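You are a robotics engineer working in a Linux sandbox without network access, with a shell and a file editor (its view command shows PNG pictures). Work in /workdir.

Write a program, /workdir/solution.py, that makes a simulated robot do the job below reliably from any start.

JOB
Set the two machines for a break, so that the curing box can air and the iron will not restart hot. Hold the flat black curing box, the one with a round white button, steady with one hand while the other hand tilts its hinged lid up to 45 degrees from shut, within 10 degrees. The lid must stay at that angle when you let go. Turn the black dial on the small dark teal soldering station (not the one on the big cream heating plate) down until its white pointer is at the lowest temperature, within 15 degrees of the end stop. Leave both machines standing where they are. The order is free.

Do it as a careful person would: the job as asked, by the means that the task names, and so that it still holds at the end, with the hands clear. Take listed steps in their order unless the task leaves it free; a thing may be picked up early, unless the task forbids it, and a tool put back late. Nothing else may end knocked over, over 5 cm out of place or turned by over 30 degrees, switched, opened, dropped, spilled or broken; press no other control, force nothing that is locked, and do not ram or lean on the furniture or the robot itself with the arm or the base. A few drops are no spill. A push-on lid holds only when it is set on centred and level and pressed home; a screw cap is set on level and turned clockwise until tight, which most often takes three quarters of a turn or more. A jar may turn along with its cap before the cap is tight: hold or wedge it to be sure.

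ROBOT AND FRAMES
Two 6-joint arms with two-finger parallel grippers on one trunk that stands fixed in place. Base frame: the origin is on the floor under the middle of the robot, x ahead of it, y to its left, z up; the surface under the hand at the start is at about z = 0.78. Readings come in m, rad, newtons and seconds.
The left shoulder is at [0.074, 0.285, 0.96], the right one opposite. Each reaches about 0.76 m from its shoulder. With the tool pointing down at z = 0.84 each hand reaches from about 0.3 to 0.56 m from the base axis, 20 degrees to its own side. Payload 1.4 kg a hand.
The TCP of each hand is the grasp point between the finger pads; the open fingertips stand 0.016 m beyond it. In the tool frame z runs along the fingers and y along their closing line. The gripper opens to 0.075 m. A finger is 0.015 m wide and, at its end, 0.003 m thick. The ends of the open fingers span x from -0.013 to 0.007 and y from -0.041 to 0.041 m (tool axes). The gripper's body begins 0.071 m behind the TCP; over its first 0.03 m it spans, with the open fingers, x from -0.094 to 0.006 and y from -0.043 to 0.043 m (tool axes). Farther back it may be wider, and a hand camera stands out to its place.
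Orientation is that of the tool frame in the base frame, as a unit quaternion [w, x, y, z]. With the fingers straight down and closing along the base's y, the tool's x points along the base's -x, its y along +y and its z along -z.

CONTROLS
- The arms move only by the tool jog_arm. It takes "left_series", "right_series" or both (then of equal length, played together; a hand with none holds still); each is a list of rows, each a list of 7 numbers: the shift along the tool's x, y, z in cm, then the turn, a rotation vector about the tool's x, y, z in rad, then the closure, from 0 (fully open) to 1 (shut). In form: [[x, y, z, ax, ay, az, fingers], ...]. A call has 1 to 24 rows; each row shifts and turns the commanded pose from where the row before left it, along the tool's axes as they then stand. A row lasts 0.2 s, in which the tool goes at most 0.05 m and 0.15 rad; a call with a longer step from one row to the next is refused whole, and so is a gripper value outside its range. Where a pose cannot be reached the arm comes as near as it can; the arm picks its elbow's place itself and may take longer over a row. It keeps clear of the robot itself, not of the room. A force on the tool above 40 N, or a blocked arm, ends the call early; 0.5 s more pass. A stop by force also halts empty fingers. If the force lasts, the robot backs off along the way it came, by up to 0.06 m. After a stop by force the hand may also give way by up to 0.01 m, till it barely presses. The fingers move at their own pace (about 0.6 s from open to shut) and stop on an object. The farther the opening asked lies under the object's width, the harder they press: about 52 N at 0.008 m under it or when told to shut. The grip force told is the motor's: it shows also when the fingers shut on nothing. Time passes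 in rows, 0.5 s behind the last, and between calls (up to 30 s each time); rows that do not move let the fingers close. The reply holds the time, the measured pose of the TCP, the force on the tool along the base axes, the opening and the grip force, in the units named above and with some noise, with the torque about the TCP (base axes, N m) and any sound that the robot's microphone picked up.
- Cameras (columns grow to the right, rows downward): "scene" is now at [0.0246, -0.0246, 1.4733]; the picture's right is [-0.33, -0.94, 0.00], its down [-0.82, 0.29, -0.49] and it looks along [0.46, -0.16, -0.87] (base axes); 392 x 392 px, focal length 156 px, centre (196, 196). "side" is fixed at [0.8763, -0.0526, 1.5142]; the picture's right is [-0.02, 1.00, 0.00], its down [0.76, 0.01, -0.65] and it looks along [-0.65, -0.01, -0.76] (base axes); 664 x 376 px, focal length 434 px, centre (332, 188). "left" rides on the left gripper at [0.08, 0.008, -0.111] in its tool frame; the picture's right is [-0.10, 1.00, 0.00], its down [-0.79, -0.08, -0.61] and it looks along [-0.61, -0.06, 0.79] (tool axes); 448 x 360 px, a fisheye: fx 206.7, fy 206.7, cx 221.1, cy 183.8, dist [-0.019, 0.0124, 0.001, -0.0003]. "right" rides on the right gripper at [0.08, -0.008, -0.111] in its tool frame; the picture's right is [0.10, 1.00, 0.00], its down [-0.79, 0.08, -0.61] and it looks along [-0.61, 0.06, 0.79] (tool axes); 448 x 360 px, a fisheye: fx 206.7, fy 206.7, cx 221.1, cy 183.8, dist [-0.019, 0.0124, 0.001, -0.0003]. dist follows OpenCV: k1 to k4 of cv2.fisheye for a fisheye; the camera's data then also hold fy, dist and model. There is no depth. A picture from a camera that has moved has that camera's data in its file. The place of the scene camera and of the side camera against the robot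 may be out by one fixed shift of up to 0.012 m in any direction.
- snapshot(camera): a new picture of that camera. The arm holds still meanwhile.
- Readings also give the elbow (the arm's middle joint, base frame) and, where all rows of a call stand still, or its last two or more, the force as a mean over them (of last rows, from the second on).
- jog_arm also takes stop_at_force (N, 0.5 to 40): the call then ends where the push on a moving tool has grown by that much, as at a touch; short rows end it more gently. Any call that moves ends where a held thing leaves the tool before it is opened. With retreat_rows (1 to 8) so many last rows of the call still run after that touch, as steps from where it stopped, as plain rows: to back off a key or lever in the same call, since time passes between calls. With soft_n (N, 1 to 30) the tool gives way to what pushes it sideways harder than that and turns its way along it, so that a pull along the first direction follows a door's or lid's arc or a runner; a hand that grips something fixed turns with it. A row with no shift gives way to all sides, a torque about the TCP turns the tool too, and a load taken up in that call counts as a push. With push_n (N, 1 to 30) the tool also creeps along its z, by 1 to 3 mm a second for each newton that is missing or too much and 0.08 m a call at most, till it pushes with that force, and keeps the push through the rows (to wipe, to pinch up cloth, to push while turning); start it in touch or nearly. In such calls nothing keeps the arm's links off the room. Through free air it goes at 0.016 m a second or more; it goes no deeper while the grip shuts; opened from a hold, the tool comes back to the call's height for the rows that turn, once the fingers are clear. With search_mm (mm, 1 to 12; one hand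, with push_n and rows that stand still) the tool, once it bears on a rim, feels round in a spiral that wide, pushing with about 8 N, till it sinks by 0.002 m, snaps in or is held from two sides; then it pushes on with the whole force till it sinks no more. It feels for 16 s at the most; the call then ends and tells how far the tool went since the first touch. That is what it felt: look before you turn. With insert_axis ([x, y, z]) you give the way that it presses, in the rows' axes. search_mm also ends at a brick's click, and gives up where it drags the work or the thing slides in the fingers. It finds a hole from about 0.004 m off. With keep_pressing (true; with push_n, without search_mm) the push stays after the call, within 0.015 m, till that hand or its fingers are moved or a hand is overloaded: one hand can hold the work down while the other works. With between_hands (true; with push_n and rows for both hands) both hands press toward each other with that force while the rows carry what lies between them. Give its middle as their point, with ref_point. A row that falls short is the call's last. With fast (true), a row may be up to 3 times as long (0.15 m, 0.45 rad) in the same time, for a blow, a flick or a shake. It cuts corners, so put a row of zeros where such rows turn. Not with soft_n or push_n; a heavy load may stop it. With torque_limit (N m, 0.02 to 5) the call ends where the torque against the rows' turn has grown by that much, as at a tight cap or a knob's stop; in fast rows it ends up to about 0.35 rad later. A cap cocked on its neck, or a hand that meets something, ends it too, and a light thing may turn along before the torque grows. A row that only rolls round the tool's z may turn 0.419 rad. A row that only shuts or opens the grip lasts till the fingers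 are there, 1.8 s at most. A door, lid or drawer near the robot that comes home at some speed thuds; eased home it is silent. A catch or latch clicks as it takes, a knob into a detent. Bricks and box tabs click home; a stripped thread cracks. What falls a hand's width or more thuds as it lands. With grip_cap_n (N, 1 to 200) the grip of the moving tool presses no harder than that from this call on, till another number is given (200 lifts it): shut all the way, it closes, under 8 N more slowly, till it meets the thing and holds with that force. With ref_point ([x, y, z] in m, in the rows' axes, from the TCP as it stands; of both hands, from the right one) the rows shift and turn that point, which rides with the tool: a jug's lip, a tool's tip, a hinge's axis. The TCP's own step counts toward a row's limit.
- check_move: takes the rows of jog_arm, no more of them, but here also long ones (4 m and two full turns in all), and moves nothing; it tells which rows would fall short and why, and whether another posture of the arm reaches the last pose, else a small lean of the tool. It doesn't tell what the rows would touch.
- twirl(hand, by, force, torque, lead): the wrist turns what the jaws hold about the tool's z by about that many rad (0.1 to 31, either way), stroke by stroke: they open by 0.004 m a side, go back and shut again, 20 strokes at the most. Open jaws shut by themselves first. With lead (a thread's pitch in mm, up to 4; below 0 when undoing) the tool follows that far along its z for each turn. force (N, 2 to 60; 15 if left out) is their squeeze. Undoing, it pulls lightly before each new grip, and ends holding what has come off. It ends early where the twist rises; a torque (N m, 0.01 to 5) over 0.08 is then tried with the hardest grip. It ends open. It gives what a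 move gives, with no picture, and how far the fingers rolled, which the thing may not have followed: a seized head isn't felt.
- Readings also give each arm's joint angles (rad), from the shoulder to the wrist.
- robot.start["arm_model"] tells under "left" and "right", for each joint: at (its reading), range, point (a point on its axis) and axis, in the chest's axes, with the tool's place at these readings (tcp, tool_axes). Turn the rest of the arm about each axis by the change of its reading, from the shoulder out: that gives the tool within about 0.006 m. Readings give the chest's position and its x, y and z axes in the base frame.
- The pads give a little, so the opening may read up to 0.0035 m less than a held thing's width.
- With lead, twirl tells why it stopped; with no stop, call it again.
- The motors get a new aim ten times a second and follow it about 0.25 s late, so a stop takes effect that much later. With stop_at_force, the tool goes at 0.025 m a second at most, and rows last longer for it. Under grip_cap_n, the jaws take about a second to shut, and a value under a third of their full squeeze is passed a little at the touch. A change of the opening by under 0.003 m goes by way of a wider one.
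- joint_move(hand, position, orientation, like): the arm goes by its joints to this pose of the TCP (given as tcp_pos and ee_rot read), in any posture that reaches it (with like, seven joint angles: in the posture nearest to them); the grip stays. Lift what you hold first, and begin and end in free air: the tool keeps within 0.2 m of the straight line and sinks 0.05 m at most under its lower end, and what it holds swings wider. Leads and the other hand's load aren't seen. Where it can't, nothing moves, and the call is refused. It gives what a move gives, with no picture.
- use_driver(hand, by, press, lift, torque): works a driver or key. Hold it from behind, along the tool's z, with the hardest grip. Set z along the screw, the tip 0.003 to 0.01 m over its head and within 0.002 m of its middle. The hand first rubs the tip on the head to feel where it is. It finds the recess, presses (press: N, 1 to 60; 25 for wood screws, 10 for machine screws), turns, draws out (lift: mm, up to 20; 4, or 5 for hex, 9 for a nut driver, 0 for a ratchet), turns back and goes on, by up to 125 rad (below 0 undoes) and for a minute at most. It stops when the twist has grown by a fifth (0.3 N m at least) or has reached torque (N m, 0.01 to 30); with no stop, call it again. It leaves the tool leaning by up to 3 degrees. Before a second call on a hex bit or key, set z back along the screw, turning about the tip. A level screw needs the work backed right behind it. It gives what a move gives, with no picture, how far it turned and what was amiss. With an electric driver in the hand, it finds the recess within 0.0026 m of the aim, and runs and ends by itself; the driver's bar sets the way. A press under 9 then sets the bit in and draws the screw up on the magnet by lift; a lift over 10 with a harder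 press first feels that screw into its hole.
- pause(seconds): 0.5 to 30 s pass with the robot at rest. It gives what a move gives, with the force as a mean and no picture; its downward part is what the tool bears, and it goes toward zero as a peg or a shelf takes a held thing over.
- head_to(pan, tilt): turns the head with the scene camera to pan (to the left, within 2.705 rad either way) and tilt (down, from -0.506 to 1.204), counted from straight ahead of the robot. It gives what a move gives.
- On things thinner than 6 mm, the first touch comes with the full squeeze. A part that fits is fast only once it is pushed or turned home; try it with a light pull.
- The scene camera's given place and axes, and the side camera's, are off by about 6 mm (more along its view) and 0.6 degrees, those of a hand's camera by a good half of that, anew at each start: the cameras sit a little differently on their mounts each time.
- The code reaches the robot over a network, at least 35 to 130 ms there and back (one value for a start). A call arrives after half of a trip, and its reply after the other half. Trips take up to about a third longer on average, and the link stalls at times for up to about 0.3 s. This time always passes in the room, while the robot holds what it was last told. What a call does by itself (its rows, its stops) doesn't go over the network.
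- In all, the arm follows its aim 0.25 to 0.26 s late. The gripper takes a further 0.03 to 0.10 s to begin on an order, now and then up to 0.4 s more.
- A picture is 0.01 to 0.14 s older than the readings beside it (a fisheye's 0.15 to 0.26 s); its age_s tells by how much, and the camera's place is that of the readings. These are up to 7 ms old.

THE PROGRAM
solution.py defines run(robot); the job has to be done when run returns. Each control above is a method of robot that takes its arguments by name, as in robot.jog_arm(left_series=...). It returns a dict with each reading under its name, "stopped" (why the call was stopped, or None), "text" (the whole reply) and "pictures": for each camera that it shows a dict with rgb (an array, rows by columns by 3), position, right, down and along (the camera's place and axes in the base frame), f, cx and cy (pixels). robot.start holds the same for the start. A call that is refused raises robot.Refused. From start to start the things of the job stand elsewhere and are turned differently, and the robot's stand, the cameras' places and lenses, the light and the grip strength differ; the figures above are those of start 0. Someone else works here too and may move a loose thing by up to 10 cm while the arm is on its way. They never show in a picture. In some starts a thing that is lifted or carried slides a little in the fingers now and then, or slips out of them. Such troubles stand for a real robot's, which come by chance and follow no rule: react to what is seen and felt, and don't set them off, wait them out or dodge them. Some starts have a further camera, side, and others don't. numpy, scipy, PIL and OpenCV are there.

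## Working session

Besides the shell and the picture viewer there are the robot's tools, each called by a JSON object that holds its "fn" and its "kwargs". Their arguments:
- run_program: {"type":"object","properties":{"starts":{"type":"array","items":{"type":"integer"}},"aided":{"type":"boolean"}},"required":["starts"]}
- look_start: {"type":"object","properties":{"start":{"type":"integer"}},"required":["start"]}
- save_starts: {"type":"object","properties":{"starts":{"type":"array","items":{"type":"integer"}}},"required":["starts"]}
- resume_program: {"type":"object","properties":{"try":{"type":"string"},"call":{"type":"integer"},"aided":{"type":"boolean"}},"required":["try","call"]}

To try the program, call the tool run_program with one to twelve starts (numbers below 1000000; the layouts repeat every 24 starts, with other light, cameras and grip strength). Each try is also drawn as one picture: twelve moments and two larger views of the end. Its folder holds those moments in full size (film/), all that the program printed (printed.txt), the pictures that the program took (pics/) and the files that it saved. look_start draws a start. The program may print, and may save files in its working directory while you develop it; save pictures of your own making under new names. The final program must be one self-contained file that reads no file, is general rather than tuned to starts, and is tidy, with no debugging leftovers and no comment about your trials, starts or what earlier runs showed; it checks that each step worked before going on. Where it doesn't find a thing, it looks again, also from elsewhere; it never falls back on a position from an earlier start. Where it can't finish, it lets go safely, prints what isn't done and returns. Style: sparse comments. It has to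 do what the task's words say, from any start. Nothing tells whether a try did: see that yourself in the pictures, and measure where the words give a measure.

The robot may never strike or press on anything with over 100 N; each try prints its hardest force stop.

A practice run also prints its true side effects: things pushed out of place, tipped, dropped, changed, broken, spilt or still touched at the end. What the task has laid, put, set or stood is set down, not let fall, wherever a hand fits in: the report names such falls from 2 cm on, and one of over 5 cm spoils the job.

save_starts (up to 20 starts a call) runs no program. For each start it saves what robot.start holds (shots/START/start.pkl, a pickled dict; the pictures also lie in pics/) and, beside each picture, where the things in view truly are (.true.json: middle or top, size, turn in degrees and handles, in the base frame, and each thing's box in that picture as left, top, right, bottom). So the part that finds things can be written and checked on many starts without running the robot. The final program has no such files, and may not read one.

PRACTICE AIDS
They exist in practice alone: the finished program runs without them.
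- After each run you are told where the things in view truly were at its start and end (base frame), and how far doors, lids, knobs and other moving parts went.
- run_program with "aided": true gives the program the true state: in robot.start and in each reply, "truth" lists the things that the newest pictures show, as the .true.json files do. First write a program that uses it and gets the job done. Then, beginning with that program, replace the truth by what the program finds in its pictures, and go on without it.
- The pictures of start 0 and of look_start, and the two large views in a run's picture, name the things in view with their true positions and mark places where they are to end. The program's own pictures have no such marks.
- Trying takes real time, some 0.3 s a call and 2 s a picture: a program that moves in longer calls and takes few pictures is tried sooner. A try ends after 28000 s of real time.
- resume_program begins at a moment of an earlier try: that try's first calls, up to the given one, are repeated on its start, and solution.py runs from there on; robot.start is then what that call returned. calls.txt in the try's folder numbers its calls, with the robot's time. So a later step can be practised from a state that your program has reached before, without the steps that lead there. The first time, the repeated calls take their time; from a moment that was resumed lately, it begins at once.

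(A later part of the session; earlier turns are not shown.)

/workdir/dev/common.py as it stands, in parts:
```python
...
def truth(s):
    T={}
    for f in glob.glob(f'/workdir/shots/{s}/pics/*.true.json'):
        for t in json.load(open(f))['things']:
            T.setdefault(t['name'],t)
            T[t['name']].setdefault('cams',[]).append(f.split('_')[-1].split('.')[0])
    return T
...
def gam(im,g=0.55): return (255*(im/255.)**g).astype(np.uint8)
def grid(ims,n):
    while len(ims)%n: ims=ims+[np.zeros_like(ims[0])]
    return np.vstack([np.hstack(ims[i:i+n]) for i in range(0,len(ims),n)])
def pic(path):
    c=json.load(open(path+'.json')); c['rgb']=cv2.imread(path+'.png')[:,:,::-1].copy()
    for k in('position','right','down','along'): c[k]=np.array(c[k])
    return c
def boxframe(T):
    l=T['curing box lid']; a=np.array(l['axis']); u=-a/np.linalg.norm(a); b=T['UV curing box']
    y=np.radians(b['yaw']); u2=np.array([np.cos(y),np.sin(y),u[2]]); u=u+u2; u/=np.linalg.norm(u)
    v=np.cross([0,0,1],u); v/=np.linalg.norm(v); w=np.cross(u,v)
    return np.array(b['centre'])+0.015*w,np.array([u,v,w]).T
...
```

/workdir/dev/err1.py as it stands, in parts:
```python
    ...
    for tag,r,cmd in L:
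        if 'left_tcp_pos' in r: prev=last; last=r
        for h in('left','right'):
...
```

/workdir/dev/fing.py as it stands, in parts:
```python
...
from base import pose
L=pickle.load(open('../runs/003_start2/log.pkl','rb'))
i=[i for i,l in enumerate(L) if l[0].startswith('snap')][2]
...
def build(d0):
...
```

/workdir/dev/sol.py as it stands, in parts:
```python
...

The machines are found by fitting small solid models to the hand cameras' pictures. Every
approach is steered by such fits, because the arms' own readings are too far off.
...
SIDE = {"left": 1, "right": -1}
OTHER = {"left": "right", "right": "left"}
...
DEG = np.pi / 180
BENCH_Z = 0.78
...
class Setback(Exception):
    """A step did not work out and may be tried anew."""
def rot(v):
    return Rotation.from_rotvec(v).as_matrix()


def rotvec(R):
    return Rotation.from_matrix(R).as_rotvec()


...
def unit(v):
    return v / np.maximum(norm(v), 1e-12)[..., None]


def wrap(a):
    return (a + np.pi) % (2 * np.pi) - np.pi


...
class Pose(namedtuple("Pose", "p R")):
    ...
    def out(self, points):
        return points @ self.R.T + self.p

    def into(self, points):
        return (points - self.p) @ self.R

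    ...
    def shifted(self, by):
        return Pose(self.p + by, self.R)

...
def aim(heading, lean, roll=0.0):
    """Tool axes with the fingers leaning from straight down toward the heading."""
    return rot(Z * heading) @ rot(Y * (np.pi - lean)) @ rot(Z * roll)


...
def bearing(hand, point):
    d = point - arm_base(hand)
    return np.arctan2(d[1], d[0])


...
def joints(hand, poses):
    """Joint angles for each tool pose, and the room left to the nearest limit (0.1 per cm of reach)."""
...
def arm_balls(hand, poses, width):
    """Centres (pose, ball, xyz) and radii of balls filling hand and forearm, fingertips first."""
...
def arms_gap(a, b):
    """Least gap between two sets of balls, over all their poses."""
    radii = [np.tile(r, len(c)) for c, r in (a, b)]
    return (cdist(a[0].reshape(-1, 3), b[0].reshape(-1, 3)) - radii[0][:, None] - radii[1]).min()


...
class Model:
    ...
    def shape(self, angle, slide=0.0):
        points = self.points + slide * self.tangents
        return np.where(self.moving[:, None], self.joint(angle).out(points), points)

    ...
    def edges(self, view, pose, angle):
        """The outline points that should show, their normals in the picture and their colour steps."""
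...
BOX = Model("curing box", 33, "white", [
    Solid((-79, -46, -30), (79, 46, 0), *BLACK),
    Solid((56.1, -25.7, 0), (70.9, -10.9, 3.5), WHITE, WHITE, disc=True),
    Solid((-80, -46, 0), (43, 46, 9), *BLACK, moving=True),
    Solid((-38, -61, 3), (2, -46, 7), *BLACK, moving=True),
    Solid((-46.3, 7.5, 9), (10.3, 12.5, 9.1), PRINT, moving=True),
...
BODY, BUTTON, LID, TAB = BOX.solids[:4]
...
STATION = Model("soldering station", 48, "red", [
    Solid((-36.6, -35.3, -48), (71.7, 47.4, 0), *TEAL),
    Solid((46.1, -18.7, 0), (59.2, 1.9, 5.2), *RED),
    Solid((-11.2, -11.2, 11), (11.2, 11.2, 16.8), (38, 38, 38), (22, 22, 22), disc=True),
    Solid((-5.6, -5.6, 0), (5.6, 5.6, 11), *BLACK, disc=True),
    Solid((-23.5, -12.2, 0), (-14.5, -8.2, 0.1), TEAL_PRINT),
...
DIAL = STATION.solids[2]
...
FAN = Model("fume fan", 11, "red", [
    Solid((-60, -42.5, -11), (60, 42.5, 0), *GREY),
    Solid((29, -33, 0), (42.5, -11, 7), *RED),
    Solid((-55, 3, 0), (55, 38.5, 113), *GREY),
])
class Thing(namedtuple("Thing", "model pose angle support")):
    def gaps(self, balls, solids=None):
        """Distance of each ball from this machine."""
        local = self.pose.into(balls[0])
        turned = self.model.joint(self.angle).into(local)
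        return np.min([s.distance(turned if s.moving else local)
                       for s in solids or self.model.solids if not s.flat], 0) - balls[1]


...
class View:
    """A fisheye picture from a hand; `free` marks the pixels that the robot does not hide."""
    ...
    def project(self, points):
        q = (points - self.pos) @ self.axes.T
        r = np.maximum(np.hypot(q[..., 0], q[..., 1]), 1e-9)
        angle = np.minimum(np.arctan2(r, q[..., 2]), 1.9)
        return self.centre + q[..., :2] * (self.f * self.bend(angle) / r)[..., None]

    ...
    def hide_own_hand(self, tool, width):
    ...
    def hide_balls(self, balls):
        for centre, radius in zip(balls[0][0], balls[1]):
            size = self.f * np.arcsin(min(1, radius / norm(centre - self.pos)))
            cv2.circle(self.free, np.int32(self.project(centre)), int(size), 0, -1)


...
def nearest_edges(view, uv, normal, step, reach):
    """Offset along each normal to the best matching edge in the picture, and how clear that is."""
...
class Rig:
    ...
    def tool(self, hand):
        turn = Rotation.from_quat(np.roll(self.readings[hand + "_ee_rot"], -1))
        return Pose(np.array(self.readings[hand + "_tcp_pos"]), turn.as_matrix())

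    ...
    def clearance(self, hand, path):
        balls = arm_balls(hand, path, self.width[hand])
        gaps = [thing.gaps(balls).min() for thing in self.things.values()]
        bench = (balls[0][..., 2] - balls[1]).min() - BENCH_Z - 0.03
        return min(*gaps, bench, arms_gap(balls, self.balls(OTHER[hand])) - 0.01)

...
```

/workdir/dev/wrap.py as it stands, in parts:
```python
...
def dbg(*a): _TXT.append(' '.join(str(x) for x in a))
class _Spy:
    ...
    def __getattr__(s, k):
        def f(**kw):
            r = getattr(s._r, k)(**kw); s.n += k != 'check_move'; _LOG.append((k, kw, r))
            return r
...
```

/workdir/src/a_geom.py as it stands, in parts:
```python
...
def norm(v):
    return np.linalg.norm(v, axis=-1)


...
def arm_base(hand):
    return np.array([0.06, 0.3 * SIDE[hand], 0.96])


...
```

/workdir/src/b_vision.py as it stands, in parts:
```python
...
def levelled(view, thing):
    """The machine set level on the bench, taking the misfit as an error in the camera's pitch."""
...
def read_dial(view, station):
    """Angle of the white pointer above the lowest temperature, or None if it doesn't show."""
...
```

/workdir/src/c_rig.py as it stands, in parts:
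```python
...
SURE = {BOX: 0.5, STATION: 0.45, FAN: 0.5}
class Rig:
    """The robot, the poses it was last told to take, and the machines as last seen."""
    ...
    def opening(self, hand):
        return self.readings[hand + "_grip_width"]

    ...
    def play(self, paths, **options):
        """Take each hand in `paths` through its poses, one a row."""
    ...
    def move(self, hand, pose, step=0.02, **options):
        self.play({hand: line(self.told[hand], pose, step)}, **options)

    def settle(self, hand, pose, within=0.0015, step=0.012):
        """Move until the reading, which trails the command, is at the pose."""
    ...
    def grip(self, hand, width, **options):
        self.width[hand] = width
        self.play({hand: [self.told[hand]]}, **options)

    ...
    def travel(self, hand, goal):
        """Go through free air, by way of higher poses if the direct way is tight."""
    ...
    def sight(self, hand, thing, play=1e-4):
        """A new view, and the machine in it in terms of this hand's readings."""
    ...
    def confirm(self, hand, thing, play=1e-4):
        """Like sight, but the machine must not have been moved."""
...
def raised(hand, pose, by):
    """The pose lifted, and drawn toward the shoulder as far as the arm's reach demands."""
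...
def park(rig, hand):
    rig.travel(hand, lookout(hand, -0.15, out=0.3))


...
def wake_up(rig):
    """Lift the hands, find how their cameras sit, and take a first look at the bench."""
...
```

```bash
cd /workdir; cat > src/d_plan.py <<'E'
# ---------------------------------------------------------------- planning

CAMERA = np.array([0.08, 0, -0.111])
HOLD_SPOT = np.array([0.064, 0.018, 0])
LID_GOAL = 45 * DEG
ROOM = 0.1

# Points on the surface of the shut fingers (tool axes).
SKIN = np.array([
    (np.interp(f, (0, 1), (7, np.interp(z, (-50, -27, 4, 16), (-50, -32, -14, -6)))),
     side * np.interp(f, (0, 1), (np.interp(z, (-52, -13, 16), (23.5, 6.5, 3)), 3)), z)
    for z in np.arange(16, -50, -1.5) for f in np.linspace(0, 1, 7) for side in (1, -1)]) / 1000

Option = namedtuple("Option", "cost hand R balls")


def shortfall(have, want):
    """A cost that begins under the wanted margin and rules out less than a quarter of it."""
    share = np.min(have / want)
    return np.inf if share < 0.25 else 8 * max(0, 1 - share)**2


def crowding(things, balls, but):
    """Cost of coming near the bench's clutter or the other machines."""
    want = np.clip(2 * balls[1], 0.015, 0.035)
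    bulk = balls[1] > 0.0105
    over_bench = balls[0][:, bulk, 2] - balls[1][bulk] - BENCH_Z - 0.015
    return shortfall(over_bench, 0.025) + sum(shortfall(t.gaps(balls), want) for m, t in things.items() if m is not but)


def blindness(tool):
    """Cost of a poor view of the box from a tool pose in the box's frame."""
    d = unit(tool.into(BOX.points[::7]) - CAMERA)
    ahead = np.arctan2(-d[:, 0], d[:, 2])
    shown = np.mean((ahead > -0.17) & (ahead < 0.9) & (np.abs(d[:, 1]) < 0.75))
    return 12 * max(0, 0.85 - shown)**2 + 30 * max(0, 0.085 - tool.out(CAMERA)[2])


def inspection_pose(rig, hand, point, height):
    """A pose from which the hand's camera looks down at the point, as steeply as the arm allows."""
    options = []
    for lean, back, turn, up in product(np.arange(10, 56, 5) * DEG, (0, 0.02, 0.04, 0.07), (0, -0.4, 0.4), (0, 0.04)):
        heading = bearing(hand, point) + turn
        pose = Pose(point + Z * (height + up) - rot(Z * heading) @ X * back, aim(heading, lean))
        d = pose.into(point) - CAMERA
        if np.arctan2(-d[0], d[2]) < 0.42:
            options.append((unit(point - pose.out(CAMERA))[2] + 0.1 * abs(turn) + 4 * up, pose))
    poses = [pose for _, pose in sorted(options, key=lambda o: o[0])]
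    for pose, room in zip(poses, joints(hand, poses)[1]):
        if room > 0.04 and rig.clearance(hand, [pose]) > 0.022:
            return pose
    raise Setback(f"the {hand} hand finds no place to look from")


def dial_grasp(heading, lean):
    """Tool pose in the station's frame with the pads on the dial and the tips just off the case."""
    R = aim(heading, lean)
    height = 0.004 - (SKIN @ R.T)[:, 2].min()
    return Pose(DIAL.mid - R[:, 2] * (height - DIAL.mid[2]) / np.cos(lean), R)


def plan_dial(things, hand, turn):
    """Lean, first heading (station's frame) and length of a stroke that turns the dial down."""
    station, plans = things[STATION].pose, []
    outward = bearing(hand, station.p) - station.yaw
    for strokes, lean, skew in product((1, 2, 3, 6), np.arange(15, 56, 3) * DEG, np.arange(-30, 31, 15) * DEG):
        stroke = turn / strokes
        first = outward + skew - stroke / 2
        poses = [station @ dial_grasp(first + f * stroke, lean) for f in (0, 0.5, 1)]
        poses += [pose.shifted(0.03 * Z) for pose in poses]
        room = joints(hand, poses)[1].min()
        if stroke < 90 * DEG and room > ROOM / 2:
            cost = crowding(things, arm_balls(hand, poses, 0.05), STATION) + shortfall(room, 1.5 * ROOM)
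            plans.append((cost + 0.8 * strokes + 3 * lean**2 + 0.2 * abs(skew), lean, first, stroke))
    if not plans or not np.isfinite(min(plans)[0]):
        raise Setback("the dial is out of reach")
    return min(plans)[1:]


def hold_pose(R):
    """Tool pose in the box's frame with the shut fingertips on the panel, behind the button."""
    skin = SKIN @ R.T
    low = skin[:, 2].min()
    return Pose(HOLD_SPOT - np.r_[skin[skin[:, 2] < low + 0.002, :2].mean(0), low], R)


def hook_pose(R, angle, out=0.0, under=0.0):
    """Tool pose in the box's frame with the tab resting on the shut, slanting fingers."""
    joint, overhang = BOX.joint(angle), 2 * TAB.half[1]
    skin = SKIN @ R.T
    reaching = skin[skin[:, 1] > skin[:, 1].max() - overhang + 0.003]
    x = TAB.mid[0] - 0.7 * reaching[reaching[:, 2].argmax(), 0] - 0.3 * reaching[:, 0].mean()
    skin = skin @ joint.R
    y = TAB.hi[1] + np.interp(angle, (0, 0.15, 0.6), (-0.003, -0.003, 0.003)) - skin[:, 1].max()
    z = TAB.lo[2] - skin[skin[:, 1] + y > TAB.lo[1], 2].max()
    return Pose(joint.out(np.array([x, y - out, z - under])), R)


def hook_entry(R, angle):
    """The poses above, before and under the tab, and the height to spare over the bench."""
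    spare = hook_pose(R, 0).out(SKIN)[:, 2].min() - BODY.lo[2]
    before = hook_pose(R, angle, 0.024 + 0.01 * angle, 0.42 * spare)
    return before.shifted(0.05 * Z), before, hook_pose(R, angle, 0, 0.42 * spare), spare


def attitudes(hand, box, turns, leans, rolls):
    """Tool axes to try, in the box's frame."""
    outward = bearing(hand, box.p) - box.yaw
    return [aim(outward + turn * DEG, lean * DEG, roll * DEG) for turn, lean, roll in product(turns, leans, rolls)]


def hold_options(things, hand):
    box, options = things[BOX], []
    local = [hold_pose(R) for R in attitudes(hand, box.pose, range(-60, 61, 15), range(15, 66, 5), range(-75, 76, 25))]
    for at, room in zip(local, joints(hand, [box.pose @ at for at in local])[1]):
        if room < ROOM / 2:
            continue
        above = at.shifted(0.055 * Z)
        poses = [box.pose @ at, box.pose @ above]
        balls = arm_balls(hand, poses, 0)
        want = np.clip(2 * balls[1], 0.012, 0.03)
        cost = shortfall(joints(hand, poses)[1], 1.5 * ROOM) + crowding(things, balls, BOX) + blindness(above)
        cost += shortfall(np.min([box._replace(angle=a).gaps(balls, [LID, TAB]) for a in (0, 0.5, 0.9)], 0), want)
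        cost += shortfall(box.gaps(balls, [BUTTON]), 0.02) + 2 * np.arccos(-at.R[2, 2])**2 + 2 * at.R[2, 1]**2
        options.append(Option(cost, hand, at.R, (balls[0][:1], balls[1])))
    return options


def hook_options(things, hand):
    box, options = things[BOX], []
    tab = box.pose.out(TAB.mid)
    axes = attitudes(hand, box.pose, range(-60, 61, 10), range(40, 71, 5), range(-105, 106, 15))
    axes = [R for R in axes if R[1, 2] > 0.25]
    for R in axes:
        if joints(hand, [Pose(tab, box.pose.R @ R)])[1][0] < 0:
            continue
        above, before, under, spare = hook_entry(R, 0)
        if spare < 0.011:
            continue
        local = [above, before, under, hook_pose(R, 0.45), hook_pose(R, 0.85), hook_entry(R, LID_GOAL)[1]]
        poses = [box.pose @ pose for pose in local]
        balls = arm_balls(hand, poses, 0)
        bulk = balls[1] > 0.0105
        cost = shortfall(joints(hand, poses)[1], 1.5 * ROOM) + crowding(things, balls, BOX) + blindness(above)
        for k, angle in (2, 0), (4, 0.85):
            cost += shortfall(box._replace(angle=angle).gaps((balls[0][k, bulk], balls[1][bulk])), 0.02)
        options.append(Option(cost + ((0.024 - spare) / 0.006)**2, hand, R, balls))
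    return options


def varied(options, count=40):
    """The cheapest options that differ from one another."""
    kept = []
    for option in sorted((o for o in options if np.isfinite(o.cost)), key=lambda o: o.cost):
        if len(kept) < count and all(np.sum(option.R * k.R) < 2.96 for k in kept):
            kept.append(option)
    return kept


def plan_lid(things):
    """Which hand holds and which lifts, and how each is turned."""
    plans = []
    for hand in SIDE:
        hooks = varied(hook_options(things, OTHER[hand]))
        holds = varied(hold_options(things, hand)) if hooks else []
        plans += [(hold.cost + hook.cost, hold, hook) for hold, hook in product(holds, hooks)]
    best = np.inf, None, None
    for cost, hold, hook in sorted(plans, key=lambda p: p[0]):
        if cost < best[0]:
            cost += 2 * shortfall(arms_gap(hold.balls, hook.balls), 0.045)
            best = min(best, (cost, hold, hook), key=lambda p: p[0])
    if not np.isfinite(best[0]):
        raise Setback("the two hands cannot both get at the curing box")
    return best[1:]


E
cat > dev/build.sh <<'E'
cd /workdir; cat src/[a-e]_*.py > dev/sol.py; cat dev/sol.py $1 dev/wrap.py > solution.py
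E
cat src/[a-d]_*.py > dev/sol.py; cd dev; cat > plantest.py <<'E'
from common import *
from sol import *
import time,sys
np.set_printoptions(precision=3,suppress=True)
def world(s):
    T=truth(s); o,R=boxframe(T); y=-45*DEG if s==13 else -90*DEG; Rs=rot(Z*y); d=np.array(T['temperature dial']['pivot'])
    if s==23: f=np.array([.52,-.18,.791])
    else: f=d+Rs@[.313,-.044,-.037]
    return {BOX:Thing(BOX,Pose(o,R),0.,1),STATION:Thing(STATION,Pose(d,Rs),0.,1),FAN:Thing(FAN,Pose(f,Rs),0.,1)}
def ang(R):
    h=np.arctan2(R[1,2],R[0,2]); l=np.arccos(-R[2,2]); return np.round(np.array([h,l,rotvec(aim(h,l).T@R)[2]])/DEG).astype(int)
if __name__=='__main__':
  for s in map(int,sys.argv[1:]) if sys.argv[1:] else range(24):
    W=world(s); t=time.time(); b=W[BOX].pose
    print(s,b.p[:2],round(b.yaw/DEG),'dial',np.round(np.array(plan_dial(W,'left',75*DEG))/DEG),end=' ')
    try:
        a,k=plan_lid(W)
        g=lambda o:[int(1000*W[m].gaps(o.balls).min()) for m in(STATION,FAN)]
        print('hold',a.hand[0],ang(b.R@a.R),'%.1f'%a.cost,g(a),'hook',ang(b.R@k.R),'%.1f'%k.cost,g(k),'spare %.0f gap %.0f'%(1000*hook_entry(k.R,0)[3],1000*arms_gap(a.balls,k.balls)),'%.1fs'%(time.time()-t))
    except Setback as e: print(e)
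E
python plantest.py
```

```text
0 [ 0.544 -0.119] -101 dial [45. 27. 75.] hold r [51 50  0] 2.2 [142, 21] hook [-21  55 -90] 1.3 [100, 118] spare 19 gap 65 1.3s
1 [ 0.541 -0.117] -103 dial [45. 27. 75.] hold r [51 45  0] 1.7 [141, 24] hook [-21  50 -90] 1.3 [95, 127] spare 17 gap 63 1.3s
2 [ 0.414 -0.142] -30 dial [39. 31. 75.] hold l [-96  65 -75] 8.5 [52, 46] hook [64 50 90] 1.4 [253, 122] spare 17 gap 101 0.6s
3 [ 0.558 -0.047] 1 dial [39. 31. 75.] the two hands cannot both get at the curing box
4 [ 0.526 -0.085] 13 dial [39. 31. 75.] the two hands cannot both get at the curing box
5 [ 0.536 -0.058] -171 dial [39. 31. 75.] hold r [-3 36 25] 0.9 [134, 92] hook [-47  55 -59] 2.9 [22, 138] spare 15 gap 44 0.9s
6 [ 0.534 -0.103] -170 dial [45. 27. 75.] hold r [22 26 75] 0.8 [133, 61] hook [-60  55  91] 3.0 [15, 144] spare 16 gap 50 1.1s
7 [ 0.489 -0.019] -106 dial [21. 34. 75.] hold r [48 45  0] 1.6 [145, 29] hook [-37  55  75] 1.4 [97, 127] spare 17 gap 49 1.5s
8 [ 0.544 -0.07 ] -98 dial [39. 31. 75.] hold r [40 50  0] 2.5 [142, 22] hook [-17  55 -90] 1.3 [102, 114] spare 19 gap 51 1.4s
9 [ 0.483 -0.002] -171 dial [21. 34. 75.] hold r [ 79  35 -27] 1.0 [132, 68] hook [-45  56 -59] 2.8 [24, 144] spare 15 gap 50 0.9s
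10 [ 0.403 -0.094] -53 dial [39. 31. 75.] hold r [76 45 25] 1.5 [182, 50] hook [ 1 55 60] 2.8 [230, 178] spare 15 gap 42 1.3s
11 [ 0.549 -0.069] -67 dial [39. 31. 75.] the two hands cannot both get at the curing box
12 [ 0.544 -0.123] -93 dial [45. 27. 75.] hold r [ 50  55 -50] 3.6 [144, 27] hook [-21  55 -90] 2.1 [106, 105] spare 17 gap 42 1.3s
13 [0.357 0.335] -87 dial [15. 46. 75.] hold r [50 45 25] 1.6 [146, 50] hook [ -23   45 -105] 3.4 [29, 128] spare 14 gap 65 1.0s
14 [ 0.516 -0.073] 4 dial [39. 31. 75.] hold l [-69  50 -25] 4.7 [26, 117] hook [56 60 60] 4.1 [145, 27] spare 17 gap 81 0.5s
15 [ 0.363 -0.148] -21 dial [33. 25. 75.] hold l [-101   50  -25] 3.5 [71, 79] hook [77 50 90] 1.4 [231, 94] spare 17 gap 69 0.6s
16 [ 0.491 -0.019] -104 dial [21. 34. 75.] hold r [48 45  0] 1.7 [143, 25] hook [-37  55  75] 1.4 [98, 125] spare 17 gap 52 1.5s
17 [ 0.541 -0.118] -115 dial [45. 27. 75.] hold r [51 45  0] 1.3 [145, 34] hook [-31  50 -90] 1.3 [81, 129] spare 17 gap 67 1.3s
18 [ 0.46  -0.039] -8 dial [21. 34. 75.] hold l [-85  45 -25] 3.2 [37, 88] hook [63 55 75] 1.7 [153, 26] spare 17 gap 74 0.8s
19 [ 0.41  -0.122] -42 dial [39. 31. 75.] hold r [87 45 25] 1.5 [188, 32] hook [ 0 55 90] 6.7 [243, 157] spare 12 gap 36 1.1s
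20 [ 0.489 -0.021] -115 dial [21. 34. 75.] hold r [48 45  0] 1.3 [149, 35] hook [-47  55  75] 1.4 [88, 127] spare 17 gap 52 1.5s
21 [ 0.538 -0.068] -106 dial [39. 31. 75.] hold r [56 45  0] 1.5 [144, 27] hook [-38  55  75] 1.4 [98, 128] spare 17 gap 52 1.4s
22 [ 0.553 -0.069] -64 dial [39. 31. 75.] the two hands cannot both get at the curing box
23 [0.476 0.004] -144 dial [24. 35. 75.] hold r [36 21 75] 0.7 [147, 34] hook [-65  55 -89] 1.3 [39, 154] spare 18 gap 67 1.4s
```

```bash
cd /workdir; cat > src/e_job.py <<'E'
# ---------------------------------------------------------------- the job

def steer(rig, hand, seen, local, turn, within=0.0015):
    """Bring the fingertips to where `local` has them in the machine's frame, with tool axes `turn`."""
    tip = Z * 0.012
    rig.settle(hand, Pose((seen.pose @ local).out(tip) - turn @ tip, turn), within)


def inspect_dial(rig, hand):
    station = rig.things[STATION]
    rig.travel(hand, inspection_pose(rig, hand, station.pose.p, 0.075))
    view, seen = rig.confirm(hand, station)
    rig.things[STATION] = levelled(view, seen)
    angle = read_dial(view, seen)
    if angle is None:
        raise Setback("the dial's pointer does not show")
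    return seen, angle


def stroke_dial(rig, hand, seen, turn):
    lean, first, stroke = plan_dial(rig.things, hand, turn)
    grasp = dial_grasp(first, lean)
    axes = seen.pose.R @ grasp.R
    rig.width[hand] = 0.05
    rig.travel(hand, seen.pose @ grasp.shifted(0.04 * Z))
    for height in 0.015, 0:
        _, seen = rig.confirm(hand, seen)
        steer(rig, hand, seen, grasp.shifted(height * Z), axes)
    _, seen = rig.confirm(hand, seen)
    rig.grip(hand, 0, grip_cap_n=18)
    if abs(rig.opening(hand) - 2 * DIAL.half[0]) > 0.005:
        raise Setback("the fingers missed the dial")
    start, lead = rig.tool(hand), rig.told[hand].p - rig.tool(hand).p
    centre = start.out(grasp.into(DIAL.mid))
    turns = rot(np.outer(np.linspace(0, stroke, int(stroke / 0.07) + 2)[1:], seen.pose.R[:, 2]))
    rig.play({hand: [Pose(centre + R @ (start.p - centre) + lead, R @ axes) for R in turns]})
    rig.sight(hand, seen)
    rig.grip(hand, 0.05)
    rig.move(hand, raised(hand, rig.told[hand], 0.04))


def turn_dial_down(rig):
    hand = min(SIDE, key=lambda h: norm(rig.things[STATION].pose.p - arm_base(h)))
    for _ in range(3):
        seen, angle = inspect_dial(rig, hand)
        if angle < 6 * DEG:
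            break
        stroke_dial(rig, hand, seen, angle + 4 * DEG)
    park(rig, hand)


def tilt_lid(rig):
    hold, hook = plan_lid(rig.things)
    box = rig.things[BOX]
    at = hold_pose(hold.R)
    rig.width = dict.fromkeys(SIDE, 0.0)
    rig.travel(hold.hand, box.pose @ at.shifted(0.055 * Z))
    _, held = rig.confirm(hold.hand, box)
    axes = rig.told[hold.hand].R
    steer(rig, hold.hand, held, at.shifted(0.015 * Z), axes)
    _, held = rig.confirm(hold.hand, held)
    steer(rig, hold.hand, held, at.shifted(0.008 * Z), axes)
    for _ in range(7):
        rig.move(hold.hand, rig.told[hold.hand].shifted(-0.004 * Z))
    rig.sight(hold.hand, held)
    above, before, under, _ = hook_entry(hook.R, 0)
    rig.travel(hook.hand, box.pose @ above)
    seen = box
    axes = rig.told[hook.hand].R
    for local in before.shifted(0.03 * Z), before, under:
        _, seen = rig.confirm(hook.hand, seen)
        steer(rig, hook.hand, seen, local, axes)
    _, seen = rig.confirm(hook.hand, seen)
    rig.robot.snapshot(camera="side")
    for a in 0, 10, 20, 30, 38, 45:
        steer(rig, hook.hand, seen, hook_pose(hook.R, a * DEG), axes, 0.004)
        if a in (10, 30, 45):
            rig.sight(hook.hand, seen._replace(angle=a * DEG), 0.2)
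            rig.robot.snapshot(camera="side")
    rig.view(hold.hand)
    steer(rig, hook.hand, seen, hook_pose(hook.R, LID_GOAL, 0, 0.008), axes, 0.004)
    steer(rig, hook.hand, seen, hook_entry(hook.R, LID_GOAL)[1], axes, 0.01)
    rig.view(hook.hand)
    rig.move(hold.hand, raised(hold.hand, rig.told[hold.hand], 0.08))
    rig.view(hold.hand)
    rig.things[BOX] = box._replace(angle=LID_GOAL)
    for hand in hook.hand, hold.hand:
        park(rig, hand)
        rig.view(hand)


def run(robot):
    rig = Rig(robot)
    wake_up(rig)
    SURE[BOX] = SURE[STATION] = 0.25
    turn_dial_down(rig)
    tilt_lid(rig)
E
bash dev/build.sh
```

```text
(no output)
```

{"fn": "run_program", "kwargs": {"starts": [0], "aided": true}}

```text
start 0: the program ran to its end; ended at 132 s after 137 calls; force stops 0; side effects: none; picture: runs/005_start0/film.png
truly, at the start (base frame, m): UV curing box middle [0.544, -0.119, 0.799], turned -101.0 degrees; curing box lid middle [0.546, -0.101, 0.819], turned to -0.0 degrees (shut 0.0, open 100.0); temperature dial middle [0.614, 0.033, 0.839], turned to 70.0 degrees (shut 0.0, open 240.0); soldering iron middle [0.321, 0.103, 0.795], turned -101.0 degrees; small black phone middle [0.361, -0.013, 0.784], turned -86.0 degrees; wide rubber offcut middle [0.39, 0.046, 0.785], turned 0.0 degrees; flat file middle [0.412, 0.048, 0.789], turned -83.0 degrees; heating plate dial middle [0.355, -0.415, 0.836], turned to 0.0 degrees (shut 0.0, open 240.0); tin heat shield middle [0.392, 0.123, 0.788], turned -90.0 degrees; tweezers arm middle [0.411, 0.123, 0.793], turned to -0.0 degrees (shut 0.0, open 5.0); curing box button middle [0.514, -0.177, 0.815], slid to -0.0 (shut 0.0, open 0.002); curved tweezers middle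 [0.413, 0.132, 0.792], turned -55.0 degrees; red precision screwdriver middle [0.448, 0.043, 0.793], turned -97.0 degrees; paper warranty label middle [0.443, -0.008, 0.781], its own corners [[0.424, 0.003, 0.78], [0.445, -0.03, 0.78], [0.462, -0.02, 0.78], [0.441, 0.014, 0.78]], 100% lying open; red soldering pad middle [0.372, 0.17, 0.785], turned -92.0 degrees; small lithium cell middle [0.441, 0.119, 0.79], turned -140.0 degrees
truly, at the end (base frame, m): UV curing box middle [0.546, -0.118, 0.799], turned -104.0 degrees; curing box lid middle [0.564, -0.104, 0.853], turned to 46.8 degrees (shut 0.0, open 100.0); temperature dial middle [0.614, 0.033, 0.839], turned to 0.1 degrees (shut 0.0, open 240.0); heating plate dial middle [0.355, -0.415, 0.836], turned to 0.0 degrees (shut 0.0, open 240.0); blue phone mainboard middle [0.325, 0.22, 0.79], turned -73.0 degrees; scorched rubber block middle [0.409, 0.295, 0.787], turned 0.0 degrees; red soldering pad middle [0.372, 0.17, 0.785], turned -92.0 degrees; long rubber block middle [0.417, 0.325, 0.787], turned 0.0 degrees; silicone work mat middle [0.414, 0.184, 0.784], turned -92.0 degrees; white earbud middle [0.47, 0.219, 0.791], turned -102.0 degrees; curing box button middle [0.513, -0.174, 0.814], slid to -0.0 (shut 0.0, open 0.002); charging board middle [0.353, 0.364, 0.781], turned -28.0 degrees; plastic pry stick middle [0.477, 0.193, 0.79], turned -28.0 degrees; tweezers arm middle [0.411, 0.123, 0.793], turned to -0.0 degrees (shut 0.0, open 5.0); tin heat shield middle [0.392, 0.123, 0.788], turned -90.0 degrees; curved tweezers middle [0.413, 0.132, 0.792], turned -55.0 degrees
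truly, parts that move: curing box lid turns from 0 (shut) to 100 (open) degrees: -0 at the start, -0 to 46.9 on the way, 46.8 at the end; temperature dial turns from 0 (shut) to 240 (open) degrees: 70 at the start, -0 to 70 on the way, 0.1 at the end; heating plate dial turns from 0 (shut) to 240 (open) degrees: 0 at the start, 0 to 0 on the way, 0 at the end; tweezers arm turns from 0 (shut) to 5 (open) degrees: -0 at the start, -0 to -0 on the way, -0 at the end; curing box button slides from 0 (shut) to 2 (open) mm: -0 at the start, -0 to -0 on the way, -0 at the end; soldering station switch turns from -12 (shut) to 12 (open) degrees: -12 at the start, -12 to -12 on the way, -12 at the end; right mat lid turns from 0 (shut) to 130 (open) degrees: -0 at the start, -0 to -0 on the way, -0 at the end; middle mat lid turns from 0 (shut) to 130 (open) degrees: -0 at the start, -0 to -0 on the way, -0 at the end
```

```bash
cd /workdir
cat > dev/show.py <<'E'
import sys
from common import *
from sol import *
np.set_printoptions(precision=3,suppress=True,linewidth=170)
MOD={m.name:m for m in(BOX,STATION,FAN)}
def rundir(n): return glob.glob('/workdir/runs/%03d_*'%int(n))[0]
def shots(n):
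    L=pickle.load(open(rundir(n)+'/log.pkl','rb')); out=[]; k=-1; ask=None
    class R: start=L[0][2]
    g=Rig(R)
    for name,kw,r in L:
        if name=='sight': ask=kw; g.mount[kw['hand']]=kw['mount']; continue
        if name=='seen': out[-1]['seen']=Thing(out[-1]['ask'].model,Pose(kw['p'],kw['R']),kw['angle'],kw['support']); continue
        k+=name!='check_move'
        if 'left_tcp_pos' in r: g.readings=r
        if name=='snapshot':
            h=kw['camera']; d=dict(k=k,hand=h,pic=r['pictures'][h],ask=None,seen=None,truth=r.get('truth'))
            if h in SIDE:
                v=View(d['pic'],g.tool(h).R@g.mount[h]); v.rgb=d['pic']['rgb']; v.hide_own_hand(g.tool(h),g.opening(h)); v.hide_balls(g.balls(OTHER[h])); d.update(view=v,tool=g.tool(h),width=g.opening(h))
                if ask: d.update(ask=Thing(MOD[ask['name']],Pose(ask['p'],ask['R']),ask['angle'],0),play=ask['play'])
                ask=None
            out.append(d)
    return out
def draw(view,th,size=380,label='',dots=True,tool=None):
    c=view.centre; k=size/430
    if th:
        uv=view.project(th.pose.out(th.model.shape(th.angle))); u=np.clip(uv,0,[448,360]); c=(u.min(0)+u.max(0))/2; k=size/(np.ptp(u,axis=0).max()*1.2+10)
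    im=cv2.warpAffine(view.rgb,np.c_[np.eye(2)*k,size/2-k*c],(size,size),flags=cv2.INTER_CUBIC)
    im=np.clip(330*(im/255.)**.55,0,255).astype(np.uint8)[:,:,::-1].copy()
    if th and dots:
        keep,n,step=th.model.edges(view,th.pose,th.angle)
        if len(keep):
            off,conf=nearest_edges(view,uv[keep],n,step,2)
            for p,g in zip(uv[keep],conf*np.exp(-(off/1.2)**2)):
                x,y=np.round((p-c)*k+size/2).astype(int); cv2.rectangle(im,(x,y),(x+1,y+1),(0,255,0) if g>.4 else (0,0,255),-1)
        label+=' %.2f a%.0f'%(th.support,th.angle/DEG)
    cv2.putText(im,label,(3,14),0,0.45,(0,255,255),1); return im
if __name__=='__main__':
    S=shots(sys.argv[1]); ks=list(map(int,sys.argv[2:])); ims=[]; last=None
    for d in S:
        last=d['seen'] or d['ask'] or last
        if ks and d['k'] not in ks: continue
        if 'view' in d: ims.append(draw(d['view'],d['seen'] or d['ask'],label=f"{d['k']} {d['hand']}"))
        else:
            u,v=project(d['pic'],last.pose.p+[0,0,.03]); ims.append(gam(cv2.warpAffine(d['pic']['rgb'],np.array([[2,0,190-2*u],[0,2,250-2*v]]),(380,380),flags=cv2.INTER_CUBIC),.5)[:,:,::-1])
    cv2.imwrite('/workdir/dev/out/a.png',grid(ims[:12],4)); print([(d['k'],d['hand'][0]) for d in S])
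E
sed -e 's/  */ /g' runs/005_start0/dbg.txt | awk '/SEE|read_|mount|detect/{if(p)print p; p=""; print; next}{p=$0}'; grep ' r n=1' runs/005_start0/dbg.txt | tail -9| sed -e 's/  */ /g'; cd dev; python show.py 5
```

```text
#7 t=7.2 r n=5 [ 0.392 -0.16 1.03 ] err [-1.4 -0.7 -0.1] [ 0.3 -0.1 -0.3] F [-6.4, -2.3, -5.2] w 0.0749 
 mount_error 0.1s [ 3.2 -4.5 -7.7]
 mount_error 0.1s [ 0.9 4.2 -4.4]
 detect 1.1s ('curing box', array([ 0.561, -0.127, 0.8 ]), -102, 0.73)
 detect 1.1s ('curing box', array([ 0.566, -0.112, 0.815]), -103, 0.67)
 detect 0.7s ('soldering station', array([0.627, 0.032, 0.817]), -91, 0.64)
 detect 0.9s ('soldering station', array([0.636, 0.039, 0.838]), -93, 0.54)
 detect 0.5s ('fume fan', array([ 0.59 , -0.304, 0.774]), -89, 0.67)
 detect 0.6s ('fume fan', array([ 0.589, -0.277, 0.788]), -92, 0.67)
#12 t=17.1 l n=10 [0.63 0.03 0.903] err [-0.8 3.5 3.8] [-0. 0.1 0.3] F [-3.7, 2.5, 0.4] w 0.0748 
 #14 SEE l soldering station 0.76 [0.617 0.03 0.828] d [-13.7 0.1 -0.3] [-0.8 0.4 0.5] ang 0.0 tcp [-2.4 12.3 79.4]
 read_dial 0.0s 80.8
#15 t=20.4 l n=7 [0.614 0.037 0.888] err [ 1.6 -1.3 7.5] [ 0.1 -1. 0.3] F [-9.8, 2.1, -1.4] w 0.05 
 #17 SEE l soldering station 0.69 [0.616 0.034 0.83 ] d [-0.9 3.7 1.9] [-0.2 0.2 0.5] ang 0.0 tcp [-1.1 -0. 65.5]
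#22 t=25.8 l n=1 [0.613 0.041 0.86 ] err [ 1.2 -0.6 3.9] [ 0.4 -0.4 0.4] F [3.2, -0.5, 1.5] w 0.05 
 #24 SEE l soldering station 0.62 [0.616 0.035 0.83 ] d [-0. 1.3 0.4] [-0.6 -0.6 -0.3] ang 0.0 tcp [-4.5 -1.5 34.2]
#26 t=28.6 l n=1 [0.612 0.042 0.843] err [ 0.8 -0.8 7.1] [ 0.3 -0.5 0.2] F [0.3, -1.0, 1.2] w 0.05 
 #28 SEE l soldering station 0.56 [0.616 0.034 0.829] d [ 0.2 -1.1 -0.6] [-0.7 -0.2 -0.2] ang 0.0 tcp [-6.7 -2.6 21.1]
#30 t=37.4 l n=22 [0.608 0.035 0.843] err [-0.2 -3.3 5.5] [-0.7 -0.1 -1.7] F [-8.3, 7.1, 0.0] w 0.0234 
 #32 SEE l soldering station 0.47 [0.616 0.032 0.829] d [ 0.2 -2. -0.6] [ 2.3 -0.9 1.6] ang 0.0 tcp [ 1. -7.3 20.4]
#35 t=43.5 l n=6 [0.617 0.03 0.903] err [-1.1 0.2 -3.9] [0.5 0.6 0.3] F [3.7, -3.0, -0.7] w 0.0503 
 #37 SEE l soldering station 0.77 [0.618 0.033 0.828] d [ 1.8 2.5 -0. ] [-0.7 -0.1 0.5] ang 0.0 tcp [ 3.1 -2.6 71.1]
 read_dial 0.0s 6.7
#38 t=45.6 l n=1 [0.613 0.036 0.889] err [ -2.2 0.9 -11. ] [0.9 1.1 0.4] F [14.2, -6.7, 1.1] w 0.0503 
 #40 SEE l soldering station 0.70 [0.619 0.031 0.828] d [ 0.6 -1.4 0.3] [ 0.1 -0.4 0. ] ang 0.0 tcp [-5.5 -7.4 49.3]
#43 t=49.6 l n=1 [0.615 0.033 0.867] err [-0.7 1.7 -3. ] [0.4 0.1 0.3] F [-4.4, 2.4, -0.6] w 0.0503 
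 #45 SEE l soldering station 0.67 [0.619 0.031 0.828] d [-0.4 -0.9 -0.1] [-0.2 -0.2 0.4] ang 0.0 tcp [-3.8 -4.2 36.2]
#47 t=52.6 l n=1 [0.613 0.034 0.844] err [0.7 0.5 4.9] [ 0.2 -0.2 0.4] F [3.8, -1.3, 2.1] w 0.0503 
 #49 SEE l soldering station 0.66 [0.619 0.03 0.828] d [ 0.1 -0.3 0. ] [-0.2 -0.7 -0.6] ang 0.0 tcp [-4. -4.3 21.3]
#51 t=57.7 l n=3 [0.613 0.033 0.844] err [1.1 0.3 4.5] [ 0. -0.4 -1.5] F [-10.5, 5.0, 0.7] w 0.0237 
 #53 SEE l soldering station 0.53 [0.619 0.031 0.828] d [ 0.4 0.8 -0. ] [ 0.3 -0.8 -0.1] ang 0.0 tcp [-1.1 -4.8 20.8]
#56 t=62.2 l n=1 [0.618 0.033 0.903] err [ 1.1 -1.5 8.3] [-0.2 -0.8 0.1] F [-10.5, 4.1, -0.9] w 0.0504 
 #58 SEE l soldering station 0.79 [0.618 0.033 0.827] d [-0.2 0.3 -1.1] [-0.6 0.1 0.1] ang 0.0 tcp [ 2.5 1.3 84.7]
 read_dial 0.0s 5.4
#60 t=69.8 r n=8 [ 0.563 -0.202 0.884] err [0.5 2.1 6.2] [-0.1 -0.2 -0.2] F [-7.2, 1.4, -0.1] w 0.0001 
 #62 SEE r curing box 0.65 [ 0.549 -0.113 0.82 ] d [-14.9 17.3 6.8] [ 0.8 -1.9 -0.7] ang -0.0 tcp [80. 35.6 70.3]
#64 t=73.2 r n=1 [ 0.545 -0.185 0.844] err [ 2.3 -0.6 6.6] [ 0.3 -0.7 0.3] F [1.5, -1.2, 3.2] w 0.0001 
 #66 SEE r curing box 0.60 [ 0.546 -0.112 0.822] d [-3. 1.6 2.5] [ 0.4 -0.4 0.3] ang -0.0 tcp [71. 18. 29.5]
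#75 t=81.7 r n=1 [ 0.542 -0.183 0.812] err [15.1 2.3 23.6] [ 0.7 -4.3 0.3] F [0.0, 0.1, 3.4] w 0.0001 
 #77 SEE r curing box 0.46 [ 0.546 -0.112 0.822] d [ 0.2 -0.1 -0.3] [ 1.1 -0. -1.5] ang -0.0 tcp [63.7 28.1 15.5]
#78 t=86.3 l n=14 [ 0.479 -0.107 0.855] err [-1. 2.7 4.6] [-0.1 0.3 -0.4] F [-3.7, 5.0, 2.2] w 0.0001 
 #80 SEE l curing box 0.78 [ 0.549 -0.122 0.814] d [-15. 8.1 0.6] [-0.2 1. -0.2] ang -0.0 tcp [ -2.5 -74. 44.5]
#83 t=90.3 l n=1 [ 0.461 -0.099 0.83 ] err [2.6 0.2 8.3] [-0.4 -0.1 -0.4] F [0.3, -0.3, 2.1] w 0.0001 
 #85 SEE l curing box 0.68 [ 0.548 -0.123 0.815] d [-1.2 -0.1 1. ] [ 0. -0.3 0.5] ang -0.0 tcp [ -6.3 -86.7 22.3]
#88 t=94.0 l n=1 [ 0.459 -0.1 0.8 ] err [ 2.6 -0.3 7.8] [-0.4 -0. -0.5] F [0.3, 0.9, 3.2] w 0.0001 
 #90 SEE l curing box 0.68 [ 0.548 -0.122 0.815] d [0.7 0.2 0.2] [ 0.1 0.4 -0.1] ang 0.0 tcp [ -4.7 -88.7 -8.5]
#92 t=97.3 l n=1 [ 0.487 -0.105 0.803] err [-1.7 1.2 4.3] [-0. 0.1 0. ] F [-3.7, 2.5, 1.3] w 0.0001 
 #94 SEE l curing box 0.69 [ 0.549 -0.12 0.816] d [1.1 2.6 0.8] [ 0. -0.1 0.5] ang 0.0 tcp [ -3.7 -65.2 -9.7]
#101 t=103.7 l n=1 [ 0.495 -0.11 0.856] err [ -8.3 9.4 -21.4] [2.5 2.6 0. ] F [-2.9, 2.1, -1.8] w 0.0001 
 #103 SEE l curing box 0.63 [ 0.553 -0.122 0.817] d [ 3.8 -2.3 1.2] [ 1.4 0.9 -0.3] ang 6.9 tcp [ -8.1 -69.9 14.9]
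#112 t=111.2 l n=1 [ 0.506 -0.107 0.882] err [ -2.2 2.6 -10.4] [1.2 1.4 0. ] F [4.0, -4.2, -0.1] w 0.0001 
 #114 SEE l curing box 0.75 [ 0.552 -0.12 0.815] d [ 2.9 -0.2 -0.4] [ 0.6 0.1 -2.7] ang 30.6 tcp [ -3.5 -52.2 55. ]
#119 t=115.6 l n=1 [ 0.523 -0.109 0.897] err [-3.6 2.4 -3.8] [0.3 0.7 0. ] F [-5.2, 3.9, -1.5] w 0.0001 
 #121 SEE l curing box 0.64 [ 0.551 -0.119 0.814] d [ 1.8 0.7 -1.6] [-0.6 -0.7 -2.9] ang 47.4 tcp [ -3.1 -34. 79.6]
#67 t=75.3 r n=1 [ 0.544 -0.184 0.845] err [ 2.6 -0.5 5.5] [ 0.3 -0.6 0.3] F [0.4, -1.2, 1.4] w 0.0001 
#68 t=76.1 r n=1 [ 0.542 -0.183 0.84 ] err [ 2.1 -0.2 6.4] [ 0.3 -0.6 0.4] F [1.4, -1.6, 2.7] w 0.0001 
#69 t=76.8 r n=1 [ 0.542 -0.183 0.836] err [ 1.9 -0.2 7.2] [ 0.3 -0.7 0.3] F [0.2, -1.5, 2.2] w 0.0001 
#70 t=77.8 r n=1 [ 0.542 -0.183 0.832] err [2.2 0.4 6.5] [ 0.3 -0.7 0.3] F [1.2, -1.4, 2.1] w 0.0001 
#71 t=78.6 r n=1 [ 0.542 -0.183 0.828] err [3.6 0.8 8.4] [ 0.3 -1. 0.4] F [0.6, 0.2, 1.6] w 0.0001 
#72 t=79.4 r n=1 [ 0.542 -0.183 0.824] err [ 6.5 1.5 12.2] [ 0.4 -1.8 0.4] F [0.7, -0.9, 2.8] w 0.0001 
#73 t=80.2 r n=1 [ 0.542 -0.183 0.82 ] err [ 9.8 1.6 15.9] [ 0.6 -2.9 0.4] F [-0.1, -0.5, 3.9] w 0.0001 
#74 t=80.9 r n=1 [ 0.542 -0.183 0.816] err [12.8 2.1 19.9] [ 0.6 -3.6 0.4] F [-0.2, -0.3, 4.5] w 0.0001 
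#75 t=81.7 r n=1 [ 0.542 -0.183 0.812] err [15.1 2.3 23.6] [ 0.7 -4.3 0.3] F [0.0, 0.1, 3.4] w 0.0001 
[(4, 'l'), (6, 'r'), (9, 'l'), (11, 'r'), (14, 'l'), (17, 'l'), (24, 'l'), (28, 'l'), (32, 'l'), (37, 'l'), (40, 'l'), (45, 'l'), (49, 'l'), (53, 'l'), (58, 'l'), (62, 'r'), (66, 'r'), (77, 'r'), (80, 'l'), (85, 'l'), (90, 'l'), (94, 'l'), (95, 's'), (103, 'l'), (104, 's'), (114, 'l'), (115, 's'), (121, 'l'), (122, 's'), (124, 'r'), (128, 'l'), (131, 'r'), (134, 'l'), (137, 'r')]
```

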